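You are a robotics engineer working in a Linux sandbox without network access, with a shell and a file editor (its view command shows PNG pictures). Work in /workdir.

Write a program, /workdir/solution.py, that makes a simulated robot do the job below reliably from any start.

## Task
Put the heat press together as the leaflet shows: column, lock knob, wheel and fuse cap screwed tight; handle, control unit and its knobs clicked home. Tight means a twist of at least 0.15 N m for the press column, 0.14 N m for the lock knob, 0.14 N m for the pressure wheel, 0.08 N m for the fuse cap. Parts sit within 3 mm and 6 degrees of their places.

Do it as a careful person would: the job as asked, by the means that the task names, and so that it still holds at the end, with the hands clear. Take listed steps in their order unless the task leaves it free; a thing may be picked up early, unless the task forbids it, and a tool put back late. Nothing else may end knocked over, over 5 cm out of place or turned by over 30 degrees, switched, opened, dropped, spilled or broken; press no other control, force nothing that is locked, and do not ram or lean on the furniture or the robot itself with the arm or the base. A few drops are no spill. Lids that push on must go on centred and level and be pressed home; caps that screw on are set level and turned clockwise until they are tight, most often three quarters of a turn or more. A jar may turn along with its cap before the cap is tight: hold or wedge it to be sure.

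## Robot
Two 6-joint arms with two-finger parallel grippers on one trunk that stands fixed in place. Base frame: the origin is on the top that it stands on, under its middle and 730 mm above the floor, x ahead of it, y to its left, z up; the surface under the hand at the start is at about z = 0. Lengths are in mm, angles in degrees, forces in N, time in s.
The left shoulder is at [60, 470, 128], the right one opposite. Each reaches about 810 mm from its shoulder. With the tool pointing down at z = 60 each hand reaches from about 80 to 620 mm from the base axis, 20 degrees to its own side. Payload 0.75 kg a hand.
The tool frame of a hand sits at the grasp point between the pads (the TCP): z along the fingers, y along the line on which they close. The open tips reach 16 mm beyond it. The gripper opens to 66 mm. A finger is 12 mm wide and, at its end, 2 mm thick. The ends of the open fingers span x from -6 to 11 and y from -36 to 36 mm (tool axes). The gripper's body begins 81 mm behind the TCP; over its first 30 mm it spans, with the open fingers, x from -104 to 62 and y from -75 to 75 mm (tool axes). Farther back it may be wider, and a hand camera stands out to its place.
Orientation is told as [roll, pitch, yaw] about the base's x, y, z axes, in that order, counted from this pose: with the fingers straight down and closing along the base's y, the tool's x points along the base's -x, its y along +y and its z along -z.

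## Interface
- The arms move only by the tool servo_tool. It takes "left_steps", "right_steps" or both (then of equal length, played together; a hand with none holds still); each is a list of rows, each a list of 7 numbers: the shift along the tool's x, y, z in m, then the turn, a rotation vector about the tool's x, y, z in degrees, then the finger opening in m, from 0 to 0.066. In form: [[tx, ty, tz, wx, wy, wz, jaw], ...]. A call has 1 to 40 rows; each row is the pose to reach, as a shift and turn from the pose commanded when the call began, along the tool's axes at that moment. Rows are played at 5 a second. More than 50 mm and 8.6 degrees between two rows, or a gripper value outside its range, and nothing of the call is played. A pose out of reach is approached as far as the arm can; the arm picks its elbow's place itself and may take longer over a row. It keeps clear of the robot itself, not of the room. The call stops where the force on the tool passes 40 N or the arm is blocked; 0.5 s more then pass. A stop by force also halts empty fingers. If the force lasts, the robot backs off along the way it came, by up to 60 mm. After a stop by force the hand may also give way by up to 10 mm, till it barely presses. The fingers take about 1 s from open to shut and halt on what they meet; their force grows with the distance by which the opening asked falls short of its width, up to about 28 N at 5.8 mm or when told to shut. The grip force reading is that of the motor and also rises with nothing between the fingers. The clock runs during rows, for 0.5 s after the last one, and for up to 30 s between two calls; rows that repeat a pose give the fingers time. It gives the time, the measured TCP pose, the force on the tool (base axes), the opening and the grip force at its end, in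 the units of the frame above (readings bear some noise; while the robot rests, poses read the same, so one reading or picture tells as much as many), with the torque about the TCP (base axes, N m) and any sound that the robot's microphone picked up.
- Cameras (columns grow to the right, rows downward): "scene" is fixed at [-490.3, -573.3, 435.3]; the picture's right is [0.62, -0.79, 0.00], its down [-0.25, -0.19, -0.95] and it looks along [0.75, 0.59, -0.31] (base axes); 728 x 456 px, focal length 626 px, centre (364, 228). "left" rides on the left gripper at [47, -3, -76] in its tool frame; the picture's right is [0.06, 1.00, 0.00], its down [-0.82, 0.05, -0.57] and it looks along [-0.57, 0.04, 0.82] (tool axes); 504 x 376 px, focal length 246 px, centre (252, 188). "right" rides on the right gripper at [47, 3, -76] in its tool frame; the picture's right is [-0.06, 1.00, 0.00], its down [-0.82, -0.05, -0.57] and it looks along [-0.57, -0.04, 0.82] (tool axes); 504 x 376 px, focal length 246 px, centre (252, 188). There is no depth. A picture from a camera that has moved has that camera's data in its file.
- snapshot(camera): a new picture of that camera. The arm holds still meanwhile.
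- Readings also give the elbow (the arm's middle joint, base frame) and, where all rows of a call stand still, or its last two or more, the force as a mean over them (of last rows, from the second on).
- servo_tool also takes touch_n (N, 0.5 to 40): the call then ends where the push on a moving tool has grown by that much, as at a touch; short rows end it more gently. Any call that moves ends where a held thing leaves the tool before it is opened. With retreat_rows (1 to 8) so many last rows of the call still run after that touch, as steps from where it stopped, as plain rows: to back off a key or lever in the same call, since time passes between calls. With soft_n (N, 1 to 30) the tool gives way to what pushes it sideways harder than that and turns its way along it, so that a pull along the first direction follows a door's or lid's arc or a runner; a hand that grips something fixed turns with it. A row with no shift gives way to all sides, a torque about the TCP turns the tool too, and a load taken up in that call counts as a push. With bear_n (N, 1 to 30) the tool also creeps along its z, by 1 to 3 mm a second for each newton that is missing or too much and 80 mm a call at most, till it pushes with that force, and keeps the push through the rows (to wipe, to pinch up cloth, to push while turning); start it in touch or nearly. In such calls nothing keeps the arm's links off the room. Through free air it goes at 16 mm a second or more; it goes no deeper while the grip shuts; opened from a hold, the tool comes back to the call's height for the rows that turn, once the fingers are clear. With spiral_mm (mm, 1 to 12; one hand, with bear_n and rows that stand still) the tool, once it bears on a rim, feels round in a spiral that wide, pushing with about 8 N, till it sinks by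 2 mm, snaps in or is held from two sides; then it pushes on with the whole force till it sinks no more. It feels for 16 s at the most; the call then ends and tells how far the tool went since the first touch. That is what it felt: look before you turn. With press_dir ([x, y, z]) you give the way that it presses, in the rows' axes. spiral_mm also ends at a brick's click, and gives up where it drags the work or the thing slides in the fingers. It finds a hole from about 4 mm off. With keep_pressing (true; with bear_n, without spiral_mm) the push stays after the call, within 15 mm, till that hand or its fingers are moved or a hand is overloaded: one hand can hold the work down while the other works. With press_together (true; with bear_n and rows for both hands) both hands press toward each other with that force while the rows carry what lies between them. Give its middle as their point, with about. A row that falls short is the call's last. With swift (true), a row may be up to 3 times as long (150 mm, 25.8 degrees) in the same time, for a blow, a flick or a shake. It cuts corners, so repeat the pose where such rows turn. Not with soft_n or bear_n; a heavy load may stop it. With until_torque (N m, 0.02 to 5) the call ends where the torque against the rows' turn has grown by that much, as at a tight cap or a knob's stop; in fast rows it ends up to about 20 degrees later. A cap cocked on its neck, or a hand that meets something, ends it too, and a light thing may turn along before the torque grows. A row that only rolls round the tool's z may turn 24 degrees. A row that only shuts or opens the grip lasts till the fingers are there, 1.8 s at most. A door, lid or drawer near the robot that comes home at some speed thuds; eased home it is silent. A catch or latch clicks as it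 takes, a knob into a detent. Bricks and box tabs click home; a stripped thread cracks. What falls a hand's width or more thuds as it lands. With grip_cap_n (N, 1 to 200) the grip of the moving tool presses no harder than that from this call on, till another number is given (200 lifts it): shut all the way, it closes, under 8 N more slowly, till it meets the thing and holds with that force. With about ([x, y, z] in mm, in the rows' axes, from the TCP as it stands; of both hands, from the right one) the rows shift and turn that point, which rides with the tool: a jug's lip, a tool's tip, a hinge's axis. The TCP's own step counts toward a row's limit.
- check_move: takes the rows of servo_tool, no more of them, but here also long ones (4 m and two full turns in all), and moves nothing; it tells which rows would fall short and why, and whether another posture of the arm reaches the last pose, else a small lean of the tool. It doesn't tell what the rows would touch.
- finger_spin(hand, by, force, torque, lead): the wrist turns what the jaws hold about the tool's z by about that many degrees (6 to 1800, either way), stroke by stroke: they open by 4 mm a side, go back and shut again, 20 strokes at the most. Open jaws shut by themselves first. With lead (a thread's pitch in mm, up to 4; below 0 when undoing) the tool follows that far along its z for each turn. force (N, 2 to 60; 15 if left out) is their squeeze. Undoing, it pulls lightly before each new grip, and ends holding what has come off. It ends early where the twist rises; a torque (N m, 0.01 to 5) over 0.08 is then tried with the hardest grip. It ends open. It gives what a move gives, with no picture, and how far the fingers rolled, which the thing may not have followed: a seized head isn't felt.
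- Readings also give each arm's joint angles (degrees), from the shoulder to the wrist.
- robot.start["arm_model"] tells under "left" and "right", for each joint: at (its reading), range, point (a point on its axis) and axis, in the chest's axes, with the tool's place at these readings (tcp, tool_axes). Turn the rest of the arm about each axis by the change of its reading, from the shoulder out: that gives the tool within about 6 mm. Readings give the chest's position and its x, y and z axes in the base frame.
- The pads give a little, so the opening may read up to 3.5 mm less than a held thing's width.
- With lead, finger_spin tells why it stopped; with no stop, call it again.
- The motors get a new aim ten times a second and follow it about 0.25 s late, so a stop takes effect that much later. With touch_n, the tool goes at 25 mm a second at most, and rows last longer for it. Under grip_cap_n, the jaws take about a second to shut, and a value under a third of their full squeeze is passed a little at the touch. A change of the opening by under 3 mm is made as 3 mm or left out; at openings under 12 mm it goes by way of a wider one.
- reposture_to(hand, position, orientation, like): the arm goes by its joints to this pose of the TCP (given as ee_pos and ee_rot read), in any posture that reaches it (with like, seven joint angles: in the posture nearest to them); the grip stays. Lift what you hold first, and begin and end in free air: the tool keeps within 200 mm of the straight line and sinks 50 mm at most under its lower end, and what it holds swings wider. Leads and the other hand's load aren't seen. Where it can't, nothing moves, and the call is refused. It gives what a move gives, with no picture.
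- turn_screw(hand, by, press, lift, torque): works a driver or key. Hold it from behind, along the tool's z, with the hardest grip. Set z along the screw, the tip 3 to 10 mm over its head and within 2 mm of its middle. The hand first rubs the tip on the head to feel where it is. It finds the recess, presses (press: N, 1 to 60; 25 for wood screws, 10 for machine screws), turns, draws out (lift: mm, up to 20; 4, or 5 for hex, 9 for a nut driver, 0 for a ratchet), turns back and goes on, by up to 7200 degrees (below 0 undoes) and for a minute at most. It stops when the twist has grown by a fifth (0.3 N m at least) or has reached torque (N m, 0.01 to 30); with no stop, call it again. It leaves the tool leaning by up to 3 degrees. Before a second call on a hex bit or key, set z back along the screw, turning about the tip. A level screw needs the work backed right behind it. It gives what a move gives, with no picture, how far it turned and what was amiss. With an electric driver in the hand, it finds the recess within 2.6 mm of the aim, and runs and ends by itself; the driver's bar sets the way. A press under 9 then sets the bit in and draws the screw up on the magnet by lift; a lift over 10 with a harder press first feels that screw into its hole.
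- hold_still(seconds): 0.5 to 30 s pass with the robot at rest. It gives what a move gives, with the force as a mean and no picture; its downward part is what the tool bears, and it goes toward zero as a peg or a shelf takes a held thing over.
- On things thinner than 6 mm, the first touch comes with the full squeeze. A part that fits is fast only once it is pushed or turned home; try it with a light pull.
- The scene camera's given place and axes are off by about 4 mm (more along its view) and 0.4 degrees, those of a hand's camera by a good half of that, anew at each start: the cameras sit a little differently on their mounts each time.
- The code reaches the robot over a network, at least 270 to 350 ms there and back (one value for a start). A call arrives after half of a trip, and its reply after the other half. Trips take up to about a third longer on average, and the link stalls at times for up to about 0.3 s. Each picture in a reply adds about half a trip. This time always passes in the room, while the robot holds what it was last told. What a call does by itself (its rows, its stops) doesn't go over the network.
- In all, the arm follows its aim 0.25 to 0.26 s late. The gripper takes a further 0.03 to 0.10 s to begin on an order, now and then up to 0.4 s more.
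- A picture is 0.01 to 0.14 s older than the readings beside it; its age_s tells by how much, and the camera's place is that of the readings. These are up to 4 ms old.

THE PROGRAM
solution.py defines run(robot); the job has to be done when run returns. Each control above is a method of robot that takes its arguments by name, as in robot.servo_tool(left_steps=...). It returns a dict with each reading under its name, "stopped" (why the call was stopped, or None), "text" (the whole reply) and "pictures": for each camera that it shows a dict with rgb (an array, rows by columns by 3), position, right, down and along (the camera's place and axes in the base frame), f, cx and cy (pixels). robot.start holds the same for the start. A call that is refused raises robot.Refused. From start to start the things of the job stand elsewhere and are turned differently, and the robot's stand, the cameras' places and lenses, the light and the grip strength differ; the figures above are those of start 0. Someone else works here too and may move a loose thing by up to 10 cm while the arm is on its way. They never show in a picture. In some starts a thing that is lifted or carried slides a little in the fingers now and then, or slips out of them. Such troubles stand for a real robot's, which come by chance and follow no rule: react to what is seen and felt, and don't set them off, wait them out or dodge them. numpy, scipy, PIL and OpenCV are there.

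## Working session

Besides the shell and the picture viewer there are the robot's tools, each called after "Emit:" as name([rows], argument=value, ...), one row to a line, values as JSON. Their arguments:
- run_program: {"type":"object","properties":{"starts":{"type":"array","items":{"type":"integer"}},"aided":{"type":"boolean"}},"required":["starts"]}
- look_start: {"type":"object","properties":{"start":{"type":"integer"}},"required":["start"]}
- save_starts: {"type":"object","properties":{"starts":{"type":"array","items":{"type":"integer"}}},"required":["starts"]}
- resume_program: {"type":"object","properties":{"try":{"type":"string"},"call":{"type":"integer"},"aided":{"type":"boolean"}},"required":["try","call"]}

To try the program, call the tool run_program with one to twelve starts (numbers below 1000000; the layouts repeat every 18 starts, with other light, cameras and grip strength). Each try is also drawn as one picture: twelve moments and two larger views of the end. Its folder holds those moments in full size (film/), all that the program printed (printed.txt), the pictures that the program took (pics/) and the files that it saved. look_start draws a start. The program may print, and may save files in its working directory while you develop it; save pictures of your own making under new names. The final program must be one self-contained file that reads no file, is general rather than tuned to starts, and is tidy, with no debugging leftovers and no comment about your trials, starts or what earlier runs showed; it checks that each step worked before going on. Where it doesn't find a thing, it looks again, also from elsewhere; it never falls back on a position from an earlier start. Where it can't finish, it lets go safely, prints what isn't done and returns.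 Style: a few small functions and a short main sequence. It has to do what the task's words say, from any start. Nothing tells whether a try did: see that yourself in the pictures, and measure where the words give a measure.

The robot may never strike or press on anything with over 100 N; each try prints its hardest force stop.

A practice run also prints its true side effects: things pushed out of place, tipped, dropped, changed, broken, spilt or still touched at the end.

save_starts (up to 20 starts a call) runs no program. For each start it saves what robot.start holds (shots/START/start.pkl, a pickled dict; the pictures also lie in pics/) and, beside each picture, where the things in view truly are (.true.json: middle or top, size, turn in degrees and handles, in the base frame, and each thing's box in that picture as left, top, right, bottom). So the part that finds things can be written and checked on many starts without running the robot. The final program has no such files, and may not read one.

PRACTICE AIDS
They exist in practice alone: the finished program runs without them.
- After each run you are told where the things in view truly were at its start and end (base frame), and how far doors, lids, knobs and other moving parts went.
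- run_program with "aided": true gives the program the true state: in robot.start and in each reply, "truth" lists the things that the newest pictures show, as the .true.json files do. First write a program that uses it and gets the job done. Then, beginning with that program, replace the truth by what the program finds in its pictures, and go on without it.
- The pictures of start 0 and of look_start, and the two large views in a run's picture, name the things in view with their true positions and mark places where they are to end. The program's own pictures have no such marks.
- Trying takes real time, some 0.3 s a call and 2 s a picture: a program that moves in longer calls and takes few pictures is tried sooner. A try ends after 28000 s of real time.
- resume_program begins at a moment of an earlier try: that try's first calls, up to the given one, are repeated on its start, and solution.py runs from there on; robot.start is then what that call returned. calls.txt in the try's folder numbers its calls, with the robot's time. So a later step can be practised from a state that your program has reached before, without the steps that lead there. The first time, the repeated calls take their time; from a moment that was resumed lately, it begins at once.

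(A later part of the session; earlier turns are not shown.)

```bash
cd /workdir && cat src/d_fit.py src/e_hand.py
```

```text
# ---------------------------------------------------------------- fitting outlines to pictures

def channel_sum(values):
    return values[..., 0] + values[..., 1] + values[..., 2]


def tint(rgb):
    """Log brightness and two hues, which shade hardly changes."""
    rgb = np.asarray(rgb, np.float32)
    total = np.maximum(channel_sum(rgb), 0) + 40
    return np.stack([.35 * np.log(total), 2 * (rgb[..., 0] - rgb[..., 1]) / total,
                     2 * (rgb[..., 2] - rgb[..., 1]) / total], -1)


TINTS = tint(list(COLOURS.values()))


def white_balanced(rgb):
    """The picture with its greys made neutral and about as bright as the table."""
    pixels = rgb[::3, ::3].reshape(-1, 3).astype(float)
    low, high = pixels.min(1), pixels.max(1)
    greys = pixels[(low > 70) & (high < 250) & (low > .68 * high)]
    if len(greys) < 50:
        return rgb.astype(np.float32)
    cast = np.median(greys / greys.mean(1, keepdims=True), 0)
    return (rgb / cast / np.clip(np.percentile(greys, 60) / 195, .75, 1.2)).astype(np.float32)


class View:
    """A hand camera's picture with the posture in which it was taken."""

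    def __init__(self, hand, picture, q):
        self.hand, self.q, self.opening = hand, q, hand.width
        self.image = white_balanced(picture["rgb"])
        self.focal, self.centre = picture["f"], np.array([picture["cx"], picture["cy"]]) - .5
        self.hidden = self.finger_mask()

    @property
    def tool(self):
        return self.hand.frames(self.q)[-1]

    @property
    def camera(self):
        return self.tool @ self.hand.mount

    def pixels(self, points):
        return self.centre + self.focal * points[..., :2] / np.maximum(points[..., 2:], 1)

    def rays(self, pixels):
        return unit(np.c_[(pixels - self.centre) / self.focal, np.ones(len(pixels))])

    def shows(self, pixels):
        size = np.array(self.hidden.shape[::-1])
        u, v = np.clip(pixels.round(), 0, size - 1).astype(int).T
        return (pixels > 3).all(1) & (pixels < size - 4).all(1) & (self.hidden[v, u] == 0)

    def finger_mask(self):
        blade = [(-.3, 0, 14.3), (9.7, 0, 14.3), (9.7, 1.5, 14.3), (20.5, 26, -40),
                 (-26, 7, -58), (-26, 60, -58), (20, 40, -55)]
        knuckle = [(19, 12, -29), (21, 17, -33), (22, 30, -33), (22, 50, -35), (10, 8, -55),
                   (20, 50, -55)]
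        mask = np.zeros(self.image.shape[:2], np.uint8)
        for corners, side in product((blade, knuckle), (1, -1)):
            corners = np.add(corners, (0, self.opening / 2, 0)) * (1, side, 1)
            outline = self.pixels(apply(inverse(self.hand.mount), corners))
            cv2.fillConvexPoly(mask, cv2.convexHull(outline.round().astype(np.int32)), 1)
        return cv2.dilate(mask, np.ones((7, 7), np.uint8))


def cast_rays(scene, rays):
    """Distance and colour of what each ray meets first; the scene is in the camera's frame."""
    depth, colour = np.full(len(rays), np.inf), np.zeros(len(rays), int)
    for shape, frame in scene:
        eye, along = inverse(frame)[:3, 3], rays @ frame[:3, :3]
        for solid in shape:
            offset = solid.centre - eye
            near = np.flatnonzero(offset @ offset - (along @ offset) ** 2 < solid.radius ** 2)
            slope = along[near] @ solid.normals.T + 1e-12
            cut = (solid.offsets - solid.normals @ eye) / slope
            entry = np.where(slope < 0, cut, -np.inf).max(1)
            hit = (entry < np.where(slope > 0, cut, np.inf).min(1)) & (entry > 0) \
                & (entry < depth[near])
            depth[near[hit]], colour[near[hit]] = entry[hit], list(COLOURS).index(solid.colour)
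    return depth, colour


@dataclass
class Outline:
    """Points on a shape's visible edges, their normals in the picture and the step in tint there."""
    points: np.ndarray
    pixels: np.ndarray
    normals: np.ndarray
    steps: np.ndarray
    border: np.ndarray


def visible_outline(view, shape, frame, others, gap=3):
    edges = np.vstack([solid.edges for solid in shape])
    to_eye = inverse(frame)[:3, 3] - (edges[:, :3] + edges[:, 3:6]) / 2
    first, second = ((edges[:, k:k + 3] * to_eye).sum(1) > 0 for k in (6, 9))
    drawn = (first != second) | (first & second & (edges[:, 12] > 0))
    span = edges[:, 3:6] - edges[:, :3]
    length = norm(np.cross(span, to_eye), axis=1) / (to_eye ** 2).sum(1) * view.focal / gap * drawn
    ends = np.cumsum(length)
    marks = np.arange(.5, ends[-1])
    edge = np.searchsorted(ends, marks)
    points = edges[edge, 3:6] - ((ends[edge] - marks) / length[edge])[:, None] * span[edge]
    seen = apply(frame, points)
    keep = (seen[:, 2] > 15) & view.shows(view.pixels(seen))
    points, seen, edge = points[keep], seen[keep], edge[keep]
    pixels = view.pixels(seen)
    normals = unit(view.pixels(apply(frame, points + 1e-3 * span[edge])) - pixels)[:, ::-1] * (1, -1)
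    rays = view.rays(np.vstack([pixels, pixels - .7 * normals, pixels + .7 * normals]))
    depth, colour = (a.reshape(3, -1) for a in cast_rays([(shape, frame), *others], rays))
    keep = depth[0] > norm(seen, axis=1) - .6
    return Outline(points[keep], pixels[keep], normals[keep],
                   np.nan_to_num(TINTS[colour[2]] - TINTS[colour[1]])[keep], (colour[1] != colour[2])[keep])


def edge_scores(outline, change):
    """From 0 to 1, how well changes of tint (points x places x 3) match the outline's edges."""
    size = norm(outline.steps, axis=1)[:, None]
    coloured = (change * outline.steps[:, None]).sum(2) / (size ** 2 + 1e-6)
    plain = np.where(outline.border, .7, .35)[:, None] * np.tanh(norm(change, axis=2) / .08)
    return np.where(size > .15, np.tanh(2.5 * np.maximum(coloured, 0)), plain)


def sample(image, pixels):
    return cv2.remap(image, pixels.astype(np.float32), None, cv2.INTER_LINEAR,
                     borderMode=cv2.BORDER_REPLICATE)


def best_slide(view, outline, reach):
    """The shift in the picture that lays the outline best on the edges there."""
    stride = max(reach / 16, 1)
    steps = np.arange(-reach, reach + .1, stride)
    slides = np.stack(np.meshgrid(steps, steps), -1).reshape(-1, 2)
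    tints = tint(cv2.GaussianBlur(view.image, (0, 0), .7))
    places, across = outline.pixels[:, None] + slides, outline.normals[:, None] * (.7 + .6 * stride)
    scores = edge_scores(outline, sample(tints, places + across) - sample(tints, places - across))
    scores = np.where(sample(view.hidden, places) > 0, .2, scores).mean(0)
    return slides[np.argmax(scores * (1 - .15 * (slides ** 2).sum(1) / reach ** 2))]


def nearest_edges(view, outline, reach):
    """For each outline point the best edge across it: its distance in pixels and its score."""
    steps = np.arange(-reach - 1.5, reach + 1.6, .5)
    places = outline.pixels[:, None] + outline.normals[:, None] * steps[:, None]
    along = outline.normals[:, None, ::-1] * (1, -1)
    profile = sum(sample(view.image, places + k * along) for k in (-1, 0, 1)) / 3
    profile = cv2.GaussianBlur(profile, (5, 1), 1)
    contrast, tints = norm(profile[:, 4:] - profile[:, :-4], axis=2), tint(profile)
    before, here, after = contrast[:, :-2], contrast[:, 1:-1], contrast[:, 2:]
    scores = edge_scores(outline, tints[:, 6:] - tints[:, :-6])
    scores *= (here >= before) & (here > after) & (sample(view.hidden, places)[:, 3:-3] == 0)
    peaks = steps[3:-3] + .25 * (before - after) / np.minimum(before - 2 * here + after, -1e-6)
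    best = np.arange(len(scores)), np.argmax(scores * np.exp(-.4 * (steps[3:-3] / reach) ** 2), 1)
    return np.clip(peaks[best], -reach - 1, reach + 1), scores[best]


def pixel_jacobian(view, frame, points, directions):
    """How far the points move in the picture along the directions with a twist of the frame."""
    seen = apply(frame, points)
    slope = np.c_[directions, -(directions * seen[:, :2]).sum(1) / seen[:, 2]]
    slope = (slope * view.focal / seen[:, 2:]) @ frame[:3, :3]
    return np.c_[slope, np.cross(points, slope) * RAD]


@dataclass
class Fit:
    """A fitted pose, what the picture tells about its twist, and the share of edges found."""
    pose: np.ndarray
    information: np.ndarray
    quality: float = 0.
    count: int = 0

    @property
    def good(self):
        return self.quality > .5 and self.quality * self.count > 8


def fit(view, shape, guess, covariance, others=()):
    """Moves a shape from the guess, as far as the covariance allows, onto the picture's edges."""
    to_camera = inverse(view.camera)
    others = [(other, to_camera @ frame) for other, frame in others]
    start, prior, twist = to_camera @ guess, np.linalg.inv(covariance), np.zeros(6)
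    for reach in (None, 8, 5, 3, 2, 1.5):
        frame = start @ from_twist(twist)
        outline = visible_outline(view, shape, frame, others)
        if len(outline.points) < 8:
            return Fit(guess, np.zeros((6, 6)))
        jacobian = pixel_jacobian(view, frame, outline.points, outline.normals)
        doubt = 1.5 + 2.5 * np.sqrt(((jacobian @ covariance) * jacobian).sum(1).mean())
        if reach is None:
            slide = best_slide(view, outline, min(doubt, 45))
            gaps, scores, reach = outline.normals @ slide, np.ones(len(jacobian)), 100
        else:
            reach = min(reach, np.ceil(doubt))
            gaps, scores = nearest_edges(view, outline, reach)
        step = np.zeros(6)
        for scale in np.maximum(reach * np.array([.6, .4, .25, .2]), .45):
            weights = scores ** 2 / (1 + ((gaps - jacobian @ step) / scale) ** 2) / min(scale, 1) / 2
            information = jacobian.T @ (jacobian * weights[:, None])
            step = np.linalg.solve(information + prior, jacobian.T @ (weights * gaps) - prior @ twist)
        twist = to_twist(from_twist(twist) @ from_twist(step))
    if twist @ prior @ twist > 80:
        return Fit(guess, np.zeros((6, 6)))
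    found = ((np.abs(gaps - jacobian @ step) < 1) & (scores > .25))[outline.border]
    return Fit(guess @ from_twist(twist), information, found.sum() / (len(found) + 1), len(found))


# ---------------------------------------------------------------- the hands

PAD_POINT = np.array([4., 0., 9.])      # where the fingers hold a part, in the tool's frame
FINGERTIP = np.array([6., 0., 15.])
# An arm's errors: six joint offsets, then the twists of its shoulder and of its camera's mount.
ERROR_SIGMAS = np.array([.6, .6, .6, 3, 2, 3, 4, 4, 3, .6, .6, .3, 1.6, 1.6, 2.2, .2, .2, .2])
DRIFT_SIGMAS = np.r_[np.zeros(6), .4, .4, .15, np.zeros(9)]     # from one posture to the next
# By how much friction keeps each joint behind its command.
JOINT_LAG = np.array([.15, .4, .2, .18, .3, .25])
JOINT_GIVE = np.array([1.33, .216, .252, 5.4, 1.55, 5.5])       # degrees for a N m


class Trouble(Exception):
    """A step did not go as planned."""


def picture_pose(picture):
    u, _, v = np.linalg.svd(np.column_stack([picture[k] for k in ("right", "down", "along")]))
    return pose(picture["position"], u @ v)


class Hand:
    """One arm, steered by its joints. Poses that it takes and gives are true ones, not readings."""

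    def __init__(self, robot, side):
        self.robot, self.side, self.jaw, self.command = robot, side, 66., None
        self.errors, self.heard, self.shunned = np.zeros(18), "", []
        self.other = self.load = self.grasp = self.source = None
        self.given_mount = inverse(read_pose(robot.start, side)) \
            @ picture_pose(robot.start["pictures"][side])
        self.read(robot.start)

    @property
    def mount(self):
        return self.given_mount @ from_twist(self.errors[12:])

    @property
    def footing(self):
        return pose(SHOULDER[self.side]) @ from_twist(self.errors[6:12]) @ pose(-SHOULDER[self.side])

    @property
    def tool(self):
        return self.frames(self.q)[-1]

    @property
    def clicked(self):
        return "heard: snap" in self.heard.split("heard: pop")[-1]

    def grips(self, part):
        return abs(self.width - part.width) < 4

    def frames(self, q):
        return self.footing @ joint_frames(self.side, q + self.errors[:6])

    def posture(self, tool):
        return joint_angles(self.side, inverse(self.footing) @ tool) - self.errors[:6]

    def error_jacobian(self, q, frame):
        """The twist of a frame that rides on the camera, for a unit of each of the arm's errors."""
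        frames, sign, zero = self.frames(q), SIGN[self.side], np.zeros((3, 3))
        camera = frames[-1] @ self.mount
        joints = [sign * frames[k, :3, 2] if k in (0, 3, 5) else frames[k, :3, 1] for k in range(6)]
        axes = np.vstack([joints, zero, np.eye(3), zero, camera[:3, :3].T])
        pivots = np.vstack([frames[:6, :3, 3], [frames[0, :3, 3]] * 6, [camera[:3, 3]] * 6])
        slides = np.vstack([zero, zero, np.eye(3), zero, camera[:3, :3].T, zero])
        slides += np.cross(axes, frame[:3, 3] - pivots) * RAD
        return np.c_[slides @ frame[:3, :3], axes @ frame[:3, :3]].T

    def read(self, reply):
        self.q = joint_angles(self.side, read_pose(reply, self.side))
        self.width = reply[self.side + "_width"]
        self.force = np.array(reply[self.side + "_wrist_force"])
        self.torque = np.array(reply[self.side + "_torque"])
        self.heard += reply["text"]

    def call(self, control, **arguments):
        try:
            reply = control(**arguments)
        except self.robot.Refused as refusal:
            raise Trouble(f"a move of the {self.side} hand was refused") from refusal
        self.read(reply)
        return reply

    def look(self):
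        reply = self.robot.snapshot(camera=self.side)
        picture = reply["pictures"][self.side]
        self.heard += reply["text"]
        self.q = joint_angles(self.side, picture_pose(picture) @ inverse(self.given_mount))
        return View(self, picture, self.q)

    def levers(self, q, point):
        """How far a point of the tool moves for a degree of each joint."""
        frame = pose(apply(self.frames(q)[-1], point))
        return self.error_jacobian(q, frame)[:3, :6].T

    def give(self, q, point):
        """How far the joints give under a newton that pulls a point of the tool down."""
        return -JOINT_GIVE * self.levers(q, point)[:, 2] / RAD / 1000

    def aim(self, q, motion):
        """The command under which the joints come to rest at q, moving in the given directions."""
        upper, fore = np.sin((q[1] + UPPER_ARM_BEND) * RAD), np.sin((q[1] + q[2]) * RAD)
        sag = np.array([0, 1.1 * upper + .65 * fore, .42 * fore, 0, 0, 0])
        if self.load:
            sag += self.load.weight * self.give(q, PAD_POINT)
        return q - sag + (JOINT_LAG + .5 * np.abs(sag)) * np.sign(motion)

    def take_command(self):
        """Makes the commanded pose known by commanding the present one anew."""
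        command = self.aim(self.q, 0)
        tool = joint_frames(self.side, command)[-1]
        angles = Rotation.from_matrix((tool @ TOOL_DOWN)[:3, :3]).as_euler("xyz", degrees=True)
        self.call(self.robot.reposture_to, hand=self.side, position=tool[:3, 3].tolist(), orientation=angles.tolist())
        self.command = command

    def play(self, commands, **options):
        """Plays joint commands, split into rows that are short enough. Tells why it stopped."""
        if self.command is None:
            self.take_command()
        rows = [self.command]
        for command in commands:
            rows += self.between(rows[-1], command, 48) or [command]
        for first in range(1, len(rows), 40):
            back = inverse(joint_frames(self.side, self.command)[-1])
            twists = [to_twist(back @ joint_frames(self.side, q)[-1]) for q in rows[first:first + 40]]
            steps = [np.r_[t[:3] / 1000, t[3:], self.jaw / 1000].tolist() for t in twists]
            reply = self.call(self.robot.servo_tool, **{self.side + "_steps": steps}, **options)
            if reply["stopped"] or "out of reach" in reply["text"]:
                self.other.command = None       # a stop resets the commands of both arms
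                self.take_command()
                return reply["stopped"] or "out of reach"
            self.command = rows[first + len(steps) - 1]
        played(self, rows)  #D
        return None

    def follow(self, postures, rest=3, bear=0.):
        """Moves through the postures, taking up each joint's friction and bearing down by some N."""
        path = np.array([self.q, *postures])
        motions = np.diff(path, axis=0) * (np.ptp(path, axis=0) > .03)
        commands = [self.aim(q, motion) + bear * self.give(q, PAD_POINT)
                    for q, motion in zip(path, [motions[0], *motions])]
        return self.play(commands + commands[-1:] * rest)

    def line(self, tool, pace=10.):
        """Moves the tool in a straight line, by pace mm a row."""
        start = self.tool
        twist = to_twist(inverse(start) @ tool)
        count = int(max(norm(twist[:3]) / pace, norm(twist[3:]) / 7)) + 1
        return self.follow([self.posture(start @ from_twist(twist * k / count))
                            for k in range(1, count + 1)])

    def between(self, start, goal, pace=42.):
        """Postures a row apart that turn all joints evenly from the start to the goal."""
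        frames = [joint_frames(self.side, q)[-1] for q in np.linspace(start, goal, 5)]
        steps = 4 * np.array([to_twist(inverse(a) @ b) for a, b in zip(frames, frames[1:])])
        degrees = pace / (2.2 if np.array_equal(start[:5], goal[:5]) else 5.8)
        count = max(norm(steps[:, :3], axis=1).max() / pace, norm(steps[:, 3:], axis=1).max() / degrees)
        return list(np.linspace(start, goal, int(np.ceil(count - 1e-6)) + 1)[1:])

    def lowered(self, q, depth):
        """The posture in which the shoulder alone has taken the tool down by so much."""
        return q - np.eye(6)[1] * depth / self.levers(q, PAD_POINT)[1, 2]

    def dip(self, depth):
        """Lowers the tool by the shoulder alone, with 10 N at most; the other joints stay as they are."""
        goal, most = self.lowered(self.q, depth), 10 * self.give(self.q, PAD_POINT)[1]
        self.follow(np.linspace(self.q, goal, 3 + int(abs(depth) / 2))[1:], rest=2)
        for _ in range(3):
            short = (goal - self.q)[1] * np.sign(depth)
            more = min(short, most - (self.command - self.aim(self.q, depth))[1] * np.sign(depth))
            if more > .12:
                self.play([self.command + np.eye(6)[1] * more * np.sign(depth)] * 3)

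    def settle(self, target, point, tolerance):
        """Nudges the wrist till a dip would bring a point of the tool down on the target."""
        for _ in range(8):
            levers = self.levers(self.q, point)
            slant = (np.eye(3) - np.outer(UP, levers[1] / levers[1, 2]))[:, :2]
            levers, miss = levers @ slant, (apply(self.tool, point) - target) @ slant
            settling(miss, _, tolerance)  #D
            if norm(miss) < tolerance:
                return
            if norm(miss) > 3:
                self.line(shift(*-miss) @ self.tool)
                continue
            eager = levers * np.array([.002, 0, .002, 1, 1, 0])[:, None]
            motion = eager @ np.linalg.solve(levers.T @ eager + .01 * np.eye(2), -miss)
            motion *= np.abs(motion) * norm(levers, axis=1) > .15
            goal = self.q + motion
            if self.play([self.aim(goal, motion)] * 4 + [self.aim(goal, 0)]):
                return

    def hover(self, tool, height, point, tolerance):
        """Goes to where a dip by about the height will bring the tool to this pose."""
        above = self.frames(self.lowered(self.posture(tool), -height))[-1]
        miss = apply(above, point) - apply(self.tool, point)
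        if max(norm(miss[:2]) / 3, abs(miss[2]) / 3, norm(rotation_vector(inverse(above) @ self.tool))) > 1:
            self.line(above, pace=5)
        if (sunk := (above - self.tool)[2, 3]) > 3:
            self.dip(-sunk)
        self.settle(apply(tool, point), point, tolerance)

    def push(self, point, most=32, stroke=6):
        """Presses a point of the tool down, harder and harder, till it snaps or has moved by the stroke."""
        start, give, moved = self.q, self.give(self.q, point), 0
        for force in range(4, most + 1, 4):
            if self.clicked or moved > stroke:
                break
            goal = self.aim(start, give.round(3)) + force * give
            stopped = self.play([*np.linspace(self.command, goal, 4)[1:], goal, goal])
            moved = norm(apply(self.frames(start)[-1], point) - apply(self.tool, point))
            P("   push", force, self.force, (self.tool - self.frames(start)[-1])[:3, 3])  #D
            if stopped:
                break
        self.play(np.linspace(self.command, self.aim(self.q, 0), 5)[1:])
        return moved

    def set_jaw(self, opening, **options):
        self.jaw = float(np.clip(opening, 0, 66))
        self.play([self.aim(self.q, 0)] * 5, **options)
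```

```bash
cd /workdir && cat src/f_scene.py src/g_plan.py
```

```text
# ---------------------------------------------------------------- where things are

SIGHT_SIGMAS = (.25, .25, .4, .2, .2, .15)


class Scene:
    """The parts' poses and the arms' errors, kept together in one Kalman filter."""

    def __init__(self, robot):
        self.hands = left, right = [Hand(robot, side) for side in SIGN]
        left.other, right.other = right, left
        self.poses, self.fixtures, self.fitted = {}, [(ROOM, np.eye(4))], [BASE]
        self.in_stand, self.fast = {part for part in PARTS if part.stand}, set()
        self.slots = {hand: 18 * k + np.arange(18) for k, hand in enumerate(self.hands)}
        self.slots.update({part: 36 + 6 * k + np.arange(6) for k, part in enumerate(PARTS)})
        self.covariance = np.diag(np.r_[ERROR_SIGMAS, ERROR_SIGMAS, np.zeros(6 * len(PARTS))] ** 2)

    def shape(self, part):
        return part.shape + list(part.stand) * (part in self.in_stand)

    def placed(self, but=None):
        return self.fixtures + [(self.shape(part), frame)
                                for part, frame in self.poses.items() if part is not but]

    def loosen(self, thing, covariance):
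        self.covariance[np.ix_(self.slots[thing], self.slots[thing])] += covariance

    def put(self, part, frame, sigmas):
        """Takes a part to be at a pose, whatever was known of it before."""
        self.poses[part] = frame
        self.covariance[self.slots[part]] = self.covariance[:, self.slots[part]] = 0
        self.loosen(part, spread(sigmas, frame))

    def shake(self, parts, pivot, sigmas):
        """Allows for the parts having slid and turned about the pivot as one."""
        effect = np.zeros((len(self.covariance), 3))
        for part in parts:
            frame = self.poses[part]
            moves = np.vstack([np.eye(6)[:2], np.r_[np.cross(UP, frame[:3, 3] - pivot) * RAD, UP]])
            effect[self.slots[part]] = (moves @ np.kron(np.eye(2), frame[:3, :3])).T * sigmas
        self.covariance += effect @ effect.T

    def disturb(self):
        """After a touch the press may have slid on the table, and its arm swung on the column."""
        self.shake(self.fitted, self.poses[BASE][:3, 3], (1.5, 1.5, .7))
        if ARM in self.fitted:
            swinging = [part for part in (HEAD, SPRING, ARM, WHEEL, ROD, GRIP) if part in self.fitted]
            self.shake(swinging, self.poses[COLUMN][:3, 3], (.2, .2, 3))
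            self.shake([HEAD], self.poses[HEAD][:3, 3], (.3, .3, 3))
        elif HEAD in self.fitted:
            self.shake([HEAD], self.poses[HEAD][:3, 3], (1.5, 1.5, 1))

    def seat(self, part):
        """Where a part belongs, going by where the parts that carry it are now."""
        frame = self.poses[part.carrier] @ part.seat
        place, along = frame[:3, 3], frame[:3, 0]
        if part is ARM:
            column, post = (apply(self.poses[each], each.top - 15 * UP)[:2] for each in (COLUMN, HEAD))
            along = unit(column - post)
            place = np.r_[column - ARM_HOLE[0] * along, place[2]]
        return pose(place) @ turn(z=heading(along))

    def miss(self, part):
        """The twist from a part's seat to where it is."""
        frame = inverse(self.seat(part)) @ self.poses[part]
        spin = turn(z=-heading(frame[:3, 0])) if part.turns > 4 else \
            max(part.spins, key=lambda spin: np.trace(frame @ spin))
        return to_twist(frame @ spin)

    def correct(self, jacobian, doubt, guess, result):
        """Spreads what a fit found over all that is estimated."""
        gain = np.linalg.solve(doubt, jacobian @ self.covariance).T
        step = gain @ to_twist(inverse(guess) @ result.pose)
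        left = np.linalg.inv(np.linalg.inv(doubt) + result.information)
        self.covariance -= gain @ (doubt - left) @ gain.T
        self.covariance = (self.covariance + self.covariance.T) / 2
        for hand in self.hands:
            hand.errors = hand.errors + step[self.slots[hand]]
        for part, frame in self.poses.items():
            self.poses[part] = frame @ from_twist(step[self.slots[part]])

    def sight_fingers(self, view):
        """Fixes the camera's place on the gripper from where the picture shows the fingertips."""
        hand, tool = view.hand, view.tool
        view.hidden[:] = 1
        view.hidden[90:240, 70:-70] = 0
        jacobian = np.zeros((6, len(self.covariance)))
        jacobian[:, self.slots[hand][12:]] = -hand.error_jacobian(view.q, tool)[:, 12:]
        doubt = jacobian @ self.covariance @ jacobian.T + spread((.3, .3, .4, .2, .2, .2))
        result = fit(view, [finger(side, view.opening) for side in (1, -1)], tool, doubt)
        if result.quality > .6:
            self.correct(jacobian, doubt, tool, result)
        view.hidden = view.finger_mask()
        return result.quality > .6

    def sight(self, view, part, learn=True):
        """Looks for a part near where it should be and, if it is there, learns from that."""
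        hand, guess = view.hand, self.poses[part]
        jacobian = np.zeros((6, len(self.covariance)))
        jacobian[:, self.slots[part]] = np.eye(6)
        jacobian[:, self.slots[hand]] = -hand.error_jacobian(view.q, guess)
        eye = (inverse(guess) @ view.camera)[:3, 3]
        depth = np.r_[eye * norm(eye) * .6 / (view.focal * part.size[0]), 0, 0, 0]
        doubt = jacobian @ self.covariance @ jacobian.T + spread(SIGHT_SIGMAS) + np.outer(depth, depth)
        others = self.placed(but=part)
        if hand.load:
            others.append((hand.load.shape, view.tool @ hand.grasp))
        result = fit(view, self.shape(part), guess, doubt, others)
        if result.good and learn:
            self.correct(jacobian, doubt, guess, result)
        if learn: seen(self, view, part, guess, result)  #D
        return result


# ---------------------------------------------------------------- keeping clear

BLOCKED = 1000.
GRAZING = 150.
# What it costs to come within so many cells of a thing and so many mm below its top.
MARGINS, DEPTHS, MARGIN_COSTS = (0, 0, 1, 3, 7), np.c_[[13, 0, 0, 0, 0]], np.array([BLOCKED, GRAZING, 30, 5, 1.5])
PARKED = {side: shift(300, at[1], 260) @ TOOL_DOWN for side, at in SHOULDER.items()}


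class Relief:
    """How high things stand on each cell of 2 mm, and within a few margins round it."""

    def __init__(self, scene, but=None):
        self.heights = np.zeros((900, 550), np.float32)
        hulls = [apply(frame, solid.corners) for shape, frame in scene.placed(but) for solid in shape]
        for hull in sorted(hulls, key=lambda hull: hull[:, 2].max()):
            outline, top = cv2.convexHull(self.cells(hull)), hull[:, 2].max()
            cv2.fillConvexPoly(self.heights, outline, top)
            if top > 80 and cv2.contourArea(outline) < 25:      # a spike could slip between points
                cv2.polylines(self.heights, [outline], True, top, 3)
        self.layers = np.array([
            cv2.dilate(self.heights, cv2.getStructuringElement(cv2.MORPH_ELLIPSE, (2 * k + 1,) * 2))
            for k in MARGINS])

    @staticmethod
    def cells(points):
        return np.clip((points[:, :2] + (200, 900)) / 2, 0, (549, 899)).round().astype(np.int32)

    def under(self, points):
        x, y = self.cells(points).T
        return self.heights[y, x]

    def cost(self, points):
        """Nothing for points in the open, BLOCKED and more if any is deep in a thing."""
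        x, y = self.cells(points).T
        inside = (self.layers[:, y, x] > points[:, 2] + DEPTHS).sum(1)
        return MARGIN_COSTS @ ((inside > 0) + inside / 20)


def lattice(xs, ys, zs):
    return np.array(list(product(xs, ys, zs)), float)


GRIPPER_BODY = np.vstack([
    lattice(np.linspace(-32, 32, 7), np.linspace(-78, 78, 16), (-76, -95, -112)),
    lattice(np.linspace(-110, -40, 8), np.linspace(-28, 28, 6), (-74, -100, -140)),
    lattice(np.linspace(36, 70, 4), np.linspace(-22, 22, 5), (-62, -85, -105)),
    lattice(np.linspace(-38, 38, 5), np.linspace(-38, 38, 5), range(-130, -231, -20))])
FOREARM_BODY = lattice((-28, 28), np.linspace(-28, 28, 4), range(0, 281, 20))
ELBOW_BODY = lattice([-130], (-45, 45), [310])


def hand_points(opening):
    """Points all over the hand, in the tool's frame."""
    x, y, z = lattice(np.linspace(0, 1, 5), (0, .5, 1), (0, .08, .17, .3, .45, .6, .8, 1)).T
    blade = np.c_[-3 - 23 * z + x * (14 + 38 * z), opening / 2 + 7 * z + y * (2 + 28 * z), 15 - 78 * z]
    return np.vstack([blade, blade * (1, -1, 1), GRIPPER_BODY])


def arm_points(hand, q, points):
    """Where points of the hand, and the links behind it, are in a posture."""
    frames = hand.frames(q)
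    return np.vstack([apply(frames[-1], points), apply(frames[2], FOREARM_BODY), apply(frames[1], ELBOW_BODY)])


def raised(hand, q, height):
    """The posture with the hand so much higher, and drawn in if the arm is too short for that."""
    frames = joint_frames(hand.side, q)
    wrist = frames[4, :3, 3] - SHOULDER[hand.side]
    top = min(wrist[2] + height, max(wrist[2], 520))
    share = min(np.sqrt(max(585, norm(wrist)) ** 2 - top ** 2) / norm(wrist[:2]), 1)
    return np.clip(joint_angles(hand.side, pose(np.r_[share * wrist[:2], top] - wrist) @ frames[-1]), *JOINT_RANGE)


def swing(scene, hand, tool):
    """Swings the hand to a pose, raised and turned into the open on the way as far as things call for."""
    relief, goal, points = Relief(scene), hand.posture(tool), hand_points(max(hand.width, hand.jaw))
    if hand.load:
        points = np.vstack([points, apply(hand.grasp, hand.load.cloud)])

    def risk(start, end):
        swept = [arm_points(hand, q, points) for q in hand.between(start, end, 15)]
        return sum(relief.cost(each) + .05 * relief.cost(each - 15 * UP) for each in swept)

    def ways_out(q):
        for height in (0, 30, 70, 120, 190, 280):
            top = raised(hand, q, height)
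            turned = np.r_[np.clip(top[0], 10, 60), top[1:]]
            yield (cost := risk(q, top) + height / 50), [q, top]
            if turned[0] != top[0]:
                yield cost + risk(top, turned) + 2, [q, top, turned]
            if cost > GRAZING and height > 30:
                low, aslant = raised(hand, q, 30), (top + turned) / 2
                yield risk(q, low) + risk(low, aslant) + height / 50, [q, low, aslant]

    routes = [(up + down, out, back) for (up, out), (down, back) in product(ways_out(hand.q), ways_out(goal))]
    least = np.inf
    for cost, out, back in sorted(routes, key=lambda route: route[0]):
        if cost < least and cost + (crossing := risk(out[-1], back[-1])) < least:
            least, danger, stops = cost + crossing, crossing, out + back[::-1]
    if least > 100: P("   travel risk", least, danger)  #D
    if danger > BLOCKED or not within_range(goal):
        hand.shunned += [hand.q, goal]
        raise Trouble(f"the {hand.side} hand has no free way")
    scene.loosen(hand, np.diag(DRIFT_SIGMAS ** 2))
    if hand.follow([q for leg in zip(stops, stops[1:]) for q in hand.between(*leg)] or [goal]):
        hand.shunned.append(goal)
        raise Trouble(f"the {hand.side} hand was stopped on its way")


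def park(scene, hand):
    if norm((hand.tool - PARKED[hand.side])[:3, 3]) > 50:
        swing(scene, hand, PARKED[hand.side])


def travel(scene, hand, tool):
    """Takes one hand to a pose, once the other is out of its way."""
    park(scene, hand.other)
    swing(scene, hand, tool)


# ---------------------------------------------------------------- choosing grasps and views

DETOUR_COST = 70.
SIGHT_LINE = rotation((0, -17, 0))[:, 2]


@dataclass(order=True)
class Plan:
    """A hand, a part's pose in its tool frame, and the part's poses where it is taken and left."""
    cost: float
    hand: Hand = field(compare=False)
    grasp: np.ndarray = field(compare=False)
    source: np.ndarray = field(compare=False)
    goal: np.ndarray = field(compare=False, default=None)


def grasp_of(hold, lean, side=0):
    """A part's pose in the frame of a tool that grips it so high up and leans from its axis."""
    return inverse(shift(z=hold) @ turn(z=side) @ turn(y=-lean) @ TOOL_DOWN @ pose(-PAD_POINT))


def grasps(part, leans):
    sides = (0, 90) if part is HEAD else (0, 180) if part.turns == 1 else (0,)
    return [grasp_of(part.hold + 2 * abs(np.sin(lean * RAD)), lean, side)
            for side, lean in product(sides, leans)]


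def headroom(part, frame):
    """How far the hand must rise from its grip to be clear of a part."""
    return apply(frame, part.corners)[:, 2].max() - apply(frame, part.hold * UP)[2] + 25


def stance_cost(hand, relief, tool, points, rise):
    """How awkward it is for the hand to come down to a pose from so far above it."""
    if tool[2, 2] > .1 or abs(tool[2, 1]) > .45 or not comfortable(low := hand.posture(tool)):
        return np.inf
    high = hand.posture(shift(z=rise) @ tool)
    if not comfortable(high) or np.abs(high - low).max() > 60:
        return np.inf
    by_mast = low[0] > 70 and relief.cost(arm_points(hand, raised(hand, low, 180), points)) > GRAZING
    setbacks = by_mast + sum(np.abs(high - q).max() < 25 for q in hand.shunned)
    return (relief.cost(arm_points(hand, low, points)) + angle_between(tool[:3, 2], -UP) / 2 + 50 * setbacks
            + 100 * abs(tool[2, 1]) + abs(low[3]) / 8 + abs(low[5]) / 30 + max(55 - high[2], 0) / 2)


def stances(scene, relief, part, frame, rise=0):
    """For each hand and grasp, the best way round to handle a part at this pose."""
    points, rise = hand_points(part.opening), max(rise, headroom(part, frame))
    return [min(Plan(stance_cost(hand, relief, frame @ spin @ inverse(grasp), points, rise),
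                     hand, grasp, frame @ spin) for spin in part.spins)
            for hand in scene.hands for grasp in grasps(part, range(-80, 81, 10))]


def link(takes, leaves, care):
    """The best move between two poses, from their stances; care weighs the second one."""
    return min(Plan(take.cost + care * leave.cost, take.hand, take.grasp, take.source, leave.source)
               for take, leave in zip(takes, leaves))


def resting_places(relief, part):
    """Free level places for a part, those first that are nearest to both arms."""
    footprint = lattice(*(np.linspace(-reach, reach, int(reach)) for reach in part.size[:2] / 2 + 12), [0])
    spots = sorted(lattice(range(100, 480, 15), range(-270, 271, 15), [0]),
                   key=lambda spot: max(norm(spot - at) for at in SHOULDER.values()))
    for yaw in range(0, 360 // part.turns, 30):
        taken = []
        for spot in spots:
            if len(taken) < 4 and all(norm(spot - other) > 70 for other in taken):
                ground = relief.under(apply(pose(spot) @ turn(z=yaw), footprint))
                if np.ptp(ground) < 1 and ground[0] < 15:
                    taken.append(spot)
                    yield pose(spot + ground[0] * UP) @ turn(z=yaw)


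def plan_move(scene, part):
    """The next move of a part, and whether that ends at its seat rather than at a change of grip."""
    relief = Relief(scene, but=part)
    takes = stances(scene, relief, part, scene.poses[part])
    fits = stances(scene, relief, part, shift(z=part.rest) @ scene.seat(part), part.entry - part.rest + 18)
    best = direct = link(takes, fits, 2)
    if direct.cost > DETOUR_COST + 40:
        for place in resting_places(relief, part):
            rests = stances(scene, relief, part, place)
            detour = link(takes, rests, 1)
            detour.cost += link(rests, fits, 2).cost + DETOUR_COST
            best = min(best, detour)
    if best.cost > BLOCKED:
        raise Trouble(f"neither hand can take the {part.name} to its place")
    return best, best is direct


def plan_strokes(scene, part):
    """The hand, grasp and run of headings that allow the longest clockwise stroke on a part."""
    plans, relief, points = [], Relief(scene, but=part), hand_points(part.opening)
    axis = pose(scene.seat(part)[:3, 3])
    for hand, grasp in product(scene.hands, grasps(part, range(0, 50, 10))):
        headings = heading(axis[:3, 3] - SHOULDER[hand.side]) + np.arange(161, -162, -7)
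        for free, run in groupby(headings, lambda angle: GRAZING > stance_cost(
                hand, relief, axis @ turn(z=angle) @ inverse(grasp), points, headroom(part, axis))):
            run = list(run)
            plans.append((free * len(run) / (20 + angle_between(grasp[:3, 2], -UP)), hand, grasp, run))
    merit, *plan = max(plans, key=lambda plan: plan[0])
    if not merit:
        raise Trouble(f"neither hand can turn the {part.name}")
    return plan


def plan_press(scene, part):
    """The hand and the pose in which its closed fingertips stand best on top of a part."""
    relief, points = Relief(scene, but=part), hand_points(0)
    spot = (20, 18 * (CAP in scene.fitted), 47) if part is UNIT else part.top
    top = pose(apply(scene.seat(part), spot) + scene.miss(part)[2] * UP)
    tools = [top @ turn(z=angle) @ turn(y=-lean) @ TOOL_DOWN @ pose(-FINGERTIP)
             for angle, lean in product(range(0, 360, 15), range(0, 60, 10))]
    plan = min(Plan(stance_cost(hand, relief, tool, points, 25), hand, None, tool)
               for hand, tool in product(scene.hands, tools))
    if plan.cost > BLOCKED:
        raise Trouble(f"neither hand can press the {part.name}")
    return plan.hand, plan.source


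def facing(hand, target, distance, lean, spin, roll=0):
    """The tool's pose in which its camera has the target in view, in front of the fingers."""
    return (pose(target) @ turn(z=heading(target - SHOULDER[hand.side])) @ turn(y=-lean) @ turn(x=roll)
            @ turn(z=spin) @ TOOL_DOWN @ pose(-hand.mount[:3, 3] - distance * SIGHT_LINE))


def viewpoints(scene, target, distance):
    """Stances from which a hand's camera sees the target from different sides, the handiest first."""
    plans, relief, points = [], Relief(scene), hand_points(66)
    for hand, lean, spin in product(scene.hands, (0, 20, 40, 55), range(-150, 151, 30)):
        tool = facing(hand, target, distance, lean, spin)
        cost = stance_cost(hand, relief, tool, points, 0) + relief.cost(apply(tool, points) - 15 * UP)
        plans.append(Plan(cost + np.abs(hand.posture(tool) - hand.q).sum() / 12, hand, None, tool))
    used = []
    for plan in sorted(plans):
        along = plan.source[:3, :3] @ SIGHT_LINE
        if plan.cost < GRAZING + 30 and all(angle_between(along, other) > 20 for other in used):
            used.append(along)
            yield plan.hand, plan.source
```

```bash
cd /workdir && cat src/h_work.py
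```

```text
# ---------------------------------------------------------------- taking and leaving parts

def sight_load(scene, hand, view):
    """Measures how the held part sits in the fingers, where it may have slid down or swung."""
    part, others, grasp = hand.load, scene.placed(), pose(-PAD_POINT) @ hand.grasp
    lever = np.array([to_twist(inverse(grasp) @ from_twist(step) @ grasp) for step in np.eye(6)]).T

    def attempt(drop=0., swung=0.):
        guess = shift(z=-drop) @ view.tool @ pose(PAD_POINT) @ turn(y=swung) @ grasp
        doubt = lever @ spread((.2, .5, .15, .7, 4 if swung else 1.5, .5)) @ lever.T
        return fit(view, part.shape, guess, doubt + spread((0, 0, drop / 10, 0, 0, 0), guess), others)

    if not hand.grips(part):
        raise Trouble(f"the {part.name} is not between the fingers")
    if part is PAD:     # the grip squashes its outline
        return
    result, slid = attempt(), [attempt(2.5), attempt(5)]
    if part.size.max() > 60 and result.quality < .75:
        slid += [attempt(drop) for drop in np.arange(10, part.top[2] - part.hold + 8, 5)]
        slid += [attempt(swung=angle) for angle in (-9, 9)]
    slid = max(slid, key=lambda each: each.quality * each.good)
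    if slid.good and slid.quality > result.quality + .1 + 4 / slid.count:
        P("   SLID", result.quality, slid.quality)  #D
        result = slid
    seen(scene, view, part, view.tool @ hand.grasp, result, "load")  #D
    if result.good:
        hand.grasp = inverse(view.tool) @ result.pose


def take_hold(scene, part, plan):
    """Closes the fingers on a part, after a last look at where it is. Gives its pose in the tool."""
    hand, to_tool = plan.hand, inverse(scene.poses[part]) @ plan.source @ inverse(plan.grasp)
    hand.jaw = part.opening
    travel(scene, hand, shift(z=headroom(part, plan.source)) @ scene.poses[part] @ to_tool)
    if not scene.sight(hand.look(), part).good:
        raise Trouble(f"the {part.name} is not where it was")
    tool = scene.poses[part] @ to_tool
    hand.hover(shift(z=headroom(part, plan.source) - 14) @ tool, 0, PAD_POINT, 1.2)
    if hand.line(shift(z=3) @ tool, pace=3) or (hand.tool - tool)[2, 3] > 8:
        hand.shunned.append(hand.q)
        raise Trouble(f"the fingers do not get down round the {part.name}")
    hand.settle(apply(tool, PAD_POINT), PAD_POINT, .8)
    hand.dip((hand.tool - tool)[2, 3])
    scene.sight(hand.look(), part)
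    P("   at grasp", to_twist(inverse(scene.poses[part] @ to_tool) @ hand.tool))  #D
    hand.set_jaw(0, grip_cap_n=part.squeeze)
    P("   width", hand.width)  #D
    if not hand.grips(part):
        raise Trouble(f"the fingers missed the {part.name}")
    miss = to_twist(inverse(hand.tool @ pose(PAD_POINT)) @ scene.poses[part] @ to_tool @ pose(PAD_POINT))
    centred = from_twist(miss * (1, 0, 1, 0, 1, 0))     # the fingers square the part between them
    return pose(PAD_POINT) @ centred @ pose(-PAD_POINT) @ plan.grasp


def pick(scene, part, plan):
    hand = plan.hand
    hand.grasp, hand.load = take_hold(scene, part, plan), part
    if part in scene.in_stand:
        scene.fixtures.append((part.stand, scene.poses[part]))
        scene.in_stand.remove(part)
    hand.source = hand.tool @ hand.grasp
    del scene.poses[part]
    hand.line(shift(z=30) @ hand.tool, pace=8)
    sight_load(scene, hand, hand.look())


def lower(scene, hand, goal, start, end):
    """Lowers the load from a height above a pose to another, and tells at which height it stuck."""
    part = hand.load
    reach = .3 * part.size[0] if part.size[0] > 60 else 0
    ends, mouth = [(-reach, 0, 0), (reach, 0, 0)], ARM_HOLE * (part is ARM)

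    def height():
        if reach:       # a long part swings in the fingers if one of its ends catches
            sight_load(scene, hand, hand.look())
        return (apply(hand.tool @ hand.grasp, [*ends, mouth]) - apply(goal, [*ends, mouth]))[:, 2].max()

    hand.hover(shift(z=start) @ goal @ inverse(hand.grasp), 6, apply(hand.grasp, mouth), .35)
    slack = 2.2 if part is ARM else 3
    wanted = max(start - 2 * slack, end)
    hand.dip((apply(hand.tool @ hand.grasp, mouth) - apply(goal, mouth))[2] - wanted)
    reached = height()
    P("   dipped to %.1f/%.1f" % (reached, wanted), apply(hand.tool @ hand.grasp, mouth) - apply(goal, mouth))  #D
    while reached < wanted + slack and wanted > end and not hand.clicked:
        wanted, slack = max(wanted - 8, end), 5
        hand.line(shift(z=wanted) @ goal @ inverse(hand.grasp), pace=3)
        reached = height()
    return reached


def feel_in(scene, hand, from_seat, level, end):
    """Lowers the load past a level at which it may catch, feeling round the sighted place."""
    part, bottom = hand.load, max(end, 0)
    deep_enough = bottom + np.clip((level - bottom) / 2, 2, 8)
    for attempt in range(9):
        view = hand.look()
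        sight_load(scene, hand, view)
        for guide in part.bearers[::-1]:
            scene.sight(view, guide)
        aside = pose(rotation(137.5 * attempt * UP)[0] * .6 * attempt ** .5)
        level = min(lower(scene, hand, aside @ scene.seat(part) @ from_seat, level, end), level + 2)
        P("   peck", attempt, "stuck at %.1f" % level, (hand.tool @ hand.grasp - scene.seat(part))[:3, 3], hand.force)  #D
        if level < deep_enough or hand.clicked:
            return
        hand.dip(-6)
    raise Trouble(f"the {part.name} does not go into its place")


def insert(scene, hand, goal):
    """Puts the load on its carrier."""
    part, level = hand.load, hand.load.entry - hand.load.rest
    from_seat = inverse(scene.seat(part)) @ goal
    travel(scene, hand, shift(z=level + 18) @ goal @ inverse(hand.grasp))
    if part is ARM:
        feel_in(scene, hand, from_seat, level, COLUMN_SHOULDER + 6)
    feel_in(scene, hand, from_seat, COLUMN_SHOULDER if part is ARM else level, -4)


def set_down(scene, hand, goal):
    travel(scene, hand, shift(z=25) @ goal @ inverse(hand.grasp))
    sight_load(scene, hand, hand.look())
    lower(scene, hand, goal, 0, -4)


def let_go(scene, hand, part):
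    """Opens the fingers and takes them up clear of the part."""
    if hand.load:
        scene.put(part, hand.tool @ hand.grasp, (1, 1, 1.5, 1, 1, .1 if part.turns > 4 else 1))
    hand.load = None
    hand.set_jaw(part.opening)
    hand.line(shift(z=headroom(part, scene.poses[part])) @ hand.tool, pace=15)


# ---------------------------------------------------------------- fastening

def press_home(scene, part):
    """Presses on top of a part with the closed fingertips till it clicks or goes no deeper."""
    hand, tool = plan_press(scene, part)
    P("   press", hand.side, "lean %.0f" % angle_between(tool[:3, 2], -UP))  #D
    hand.jaw, hand.heard, from_seat = 0, "", inverse(scene.seat(part)) @ tool
    travel(scene, hand, shift(z=25) @ tool)
    scene.sight(hand.look(), part.carrier)
    tool, home = scene.seat(part) @ from_seat, False
    for _ in range(12 if part is FUSE else 1):
        hand.hover(tool, 5, FINGERTIP, .6)
        hand.dip((hand.tool - tool)[2, 3] + 3)
        if part is FUSE:        # it slides in without a click
            moved = hand.push(FINGERTIP, 24 if scene.miss(part)[2] < 3 else 32, 3)
            tool = shift(z=(hand.tool - tool)[2, 3]) @ tool
            scene.poses[part][2, 3] = apply(hand.tool, FINGERTIP)[2] - part.top[2]
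            home = scene.miss(part)[2] < 3
            if moved < 2 or scene.miss(part)[2] < -1:
                break
        else:
            hand.push(FINGERTIP)
    P("   home", home, hand.clicked, scene.miss(part)[2])  #D
    hand.line(shift(z=25) @ hand.tool)
    if not (home or hand.clicked):
        hand.shunned.append(hand.q)
        raise Trouble(f"the {part.name} does not go home")
    scene.poses[part][2, 3] = scene.seat(part)[2, 3]
    scene.fast.add(part)


def resistance(twists):
    """The last twists that were read, less the wrist's own friction."""
    return np.array(twists[-4:]) - np.clip(np.median(twists), .03, .08)


def screw_tight(scene, part):
    """Turns a part clockwise, stroke by stroke, till the fingers slip on it."""
    hand, grasp, headings = plan_strokes(scene, part)
    P("   strokes", hand.side, angle_between(grasp[:3, 2], -UP).round(), len(headings) * 7)  #D

    def tool(angle):
        return pose(scene.poses[part][:3, 3]) @ turn(z=angle) @ inverse(grasp)

    def turn_to(angles, bear):
        hand.follow([hand.posture(tool(angle)) for angle in angles], rest=1, bear=bear)

    hand.jaw, hand.heard, twists = part.opening, "", [0.]
    travel(scene, hand, shift(z=headroom(part, scene.poses[part])) @ tool(headings[0]))
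    hand.hover(tool(headings[0]), 8, PAD_POINT, .8)
    for _ in range(int((part.rest / part.pitch + 3) * 360 / np.ptp(headings)) + 1):
        hand.settle(apply(tool(headings[0]), PAD_POINT), PAD_POINT, .6)
        if abs(above := (hand.tool - tool(headings[0]))[2, 3]) > 1:
            hand.dip(above)
        hand.set_jaw(0, grip_cap_n=part.squeeze)
        if not hand.grips(part):
            raise Trouble(f"the fingers missed the {part.name}")
        ahead = headings[1:]
        while ahead:
            count = 1 if resistance(twists)[-2:].max() > .09 else 6
            angles, ahead = ahead[:count], ahead[count:]
            scene.poses[part][2, 3] -= np.clip(scene.miss(part)[2], 0, part.pitch * 7 * len(angles) / 360)
            turn_to(angles, 3)
            twists.append(-hand.torque @ hand.tool[:3, 2])
            twisting(hand, not ahead)  #D
            if (resistance(twists) > .09).sum() > 2 and resistance(twists).max() > part.twist + .02:
                twisting(hand, True)  #D
                scene.fast.add(part)
                let_go(scene, hand, part)
                if "heard: pop" in hand.heard and not hand.clicked:
                    press_home(scene, part.carrier)
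                return
        hand.set_jaw(part.opening)
        turn_to(headings[-2::-1], 0)
    raise Trouble(f"the {part.name} does not get tight")


def square_head(scene):
    """Swings the arm and the head back over the platen, by the wheel, as often as they are off."""
    for _ in range(4):
        inspect(scene, HEAD, ARM, WHEEL, BASE)
        miss = scene.miss(HEAD)
        P("   head miss", miss)  #D
        if norm(miss[:2]) < 1.5 and abs(miss[5]) < 2.5:
            return
        plan = min(stances(scene, Relief(scene, but=WHEEL), WHEEL, scene.poses[WHEEL]))
        hand, seat = plan.hand, scene.seat(HEAD)
        if plan.cost > BLOCKED:
            break
        take_hold(scene, WHEEL, plan)
        tool = seat @ turn(z=-miss[5]) @ shift(*-miss[:2]) @ inverse(seat) @ hand.tool
        hand.line(tool, pace=1.5)
        hand.settle(apply(tool, PAD_POINT), PAD_POINT, .5)
        let_go(scene, hand, WHEEL)
        scene.disturb()
    raise Trouble("the heater head does not come square over the platen")
```

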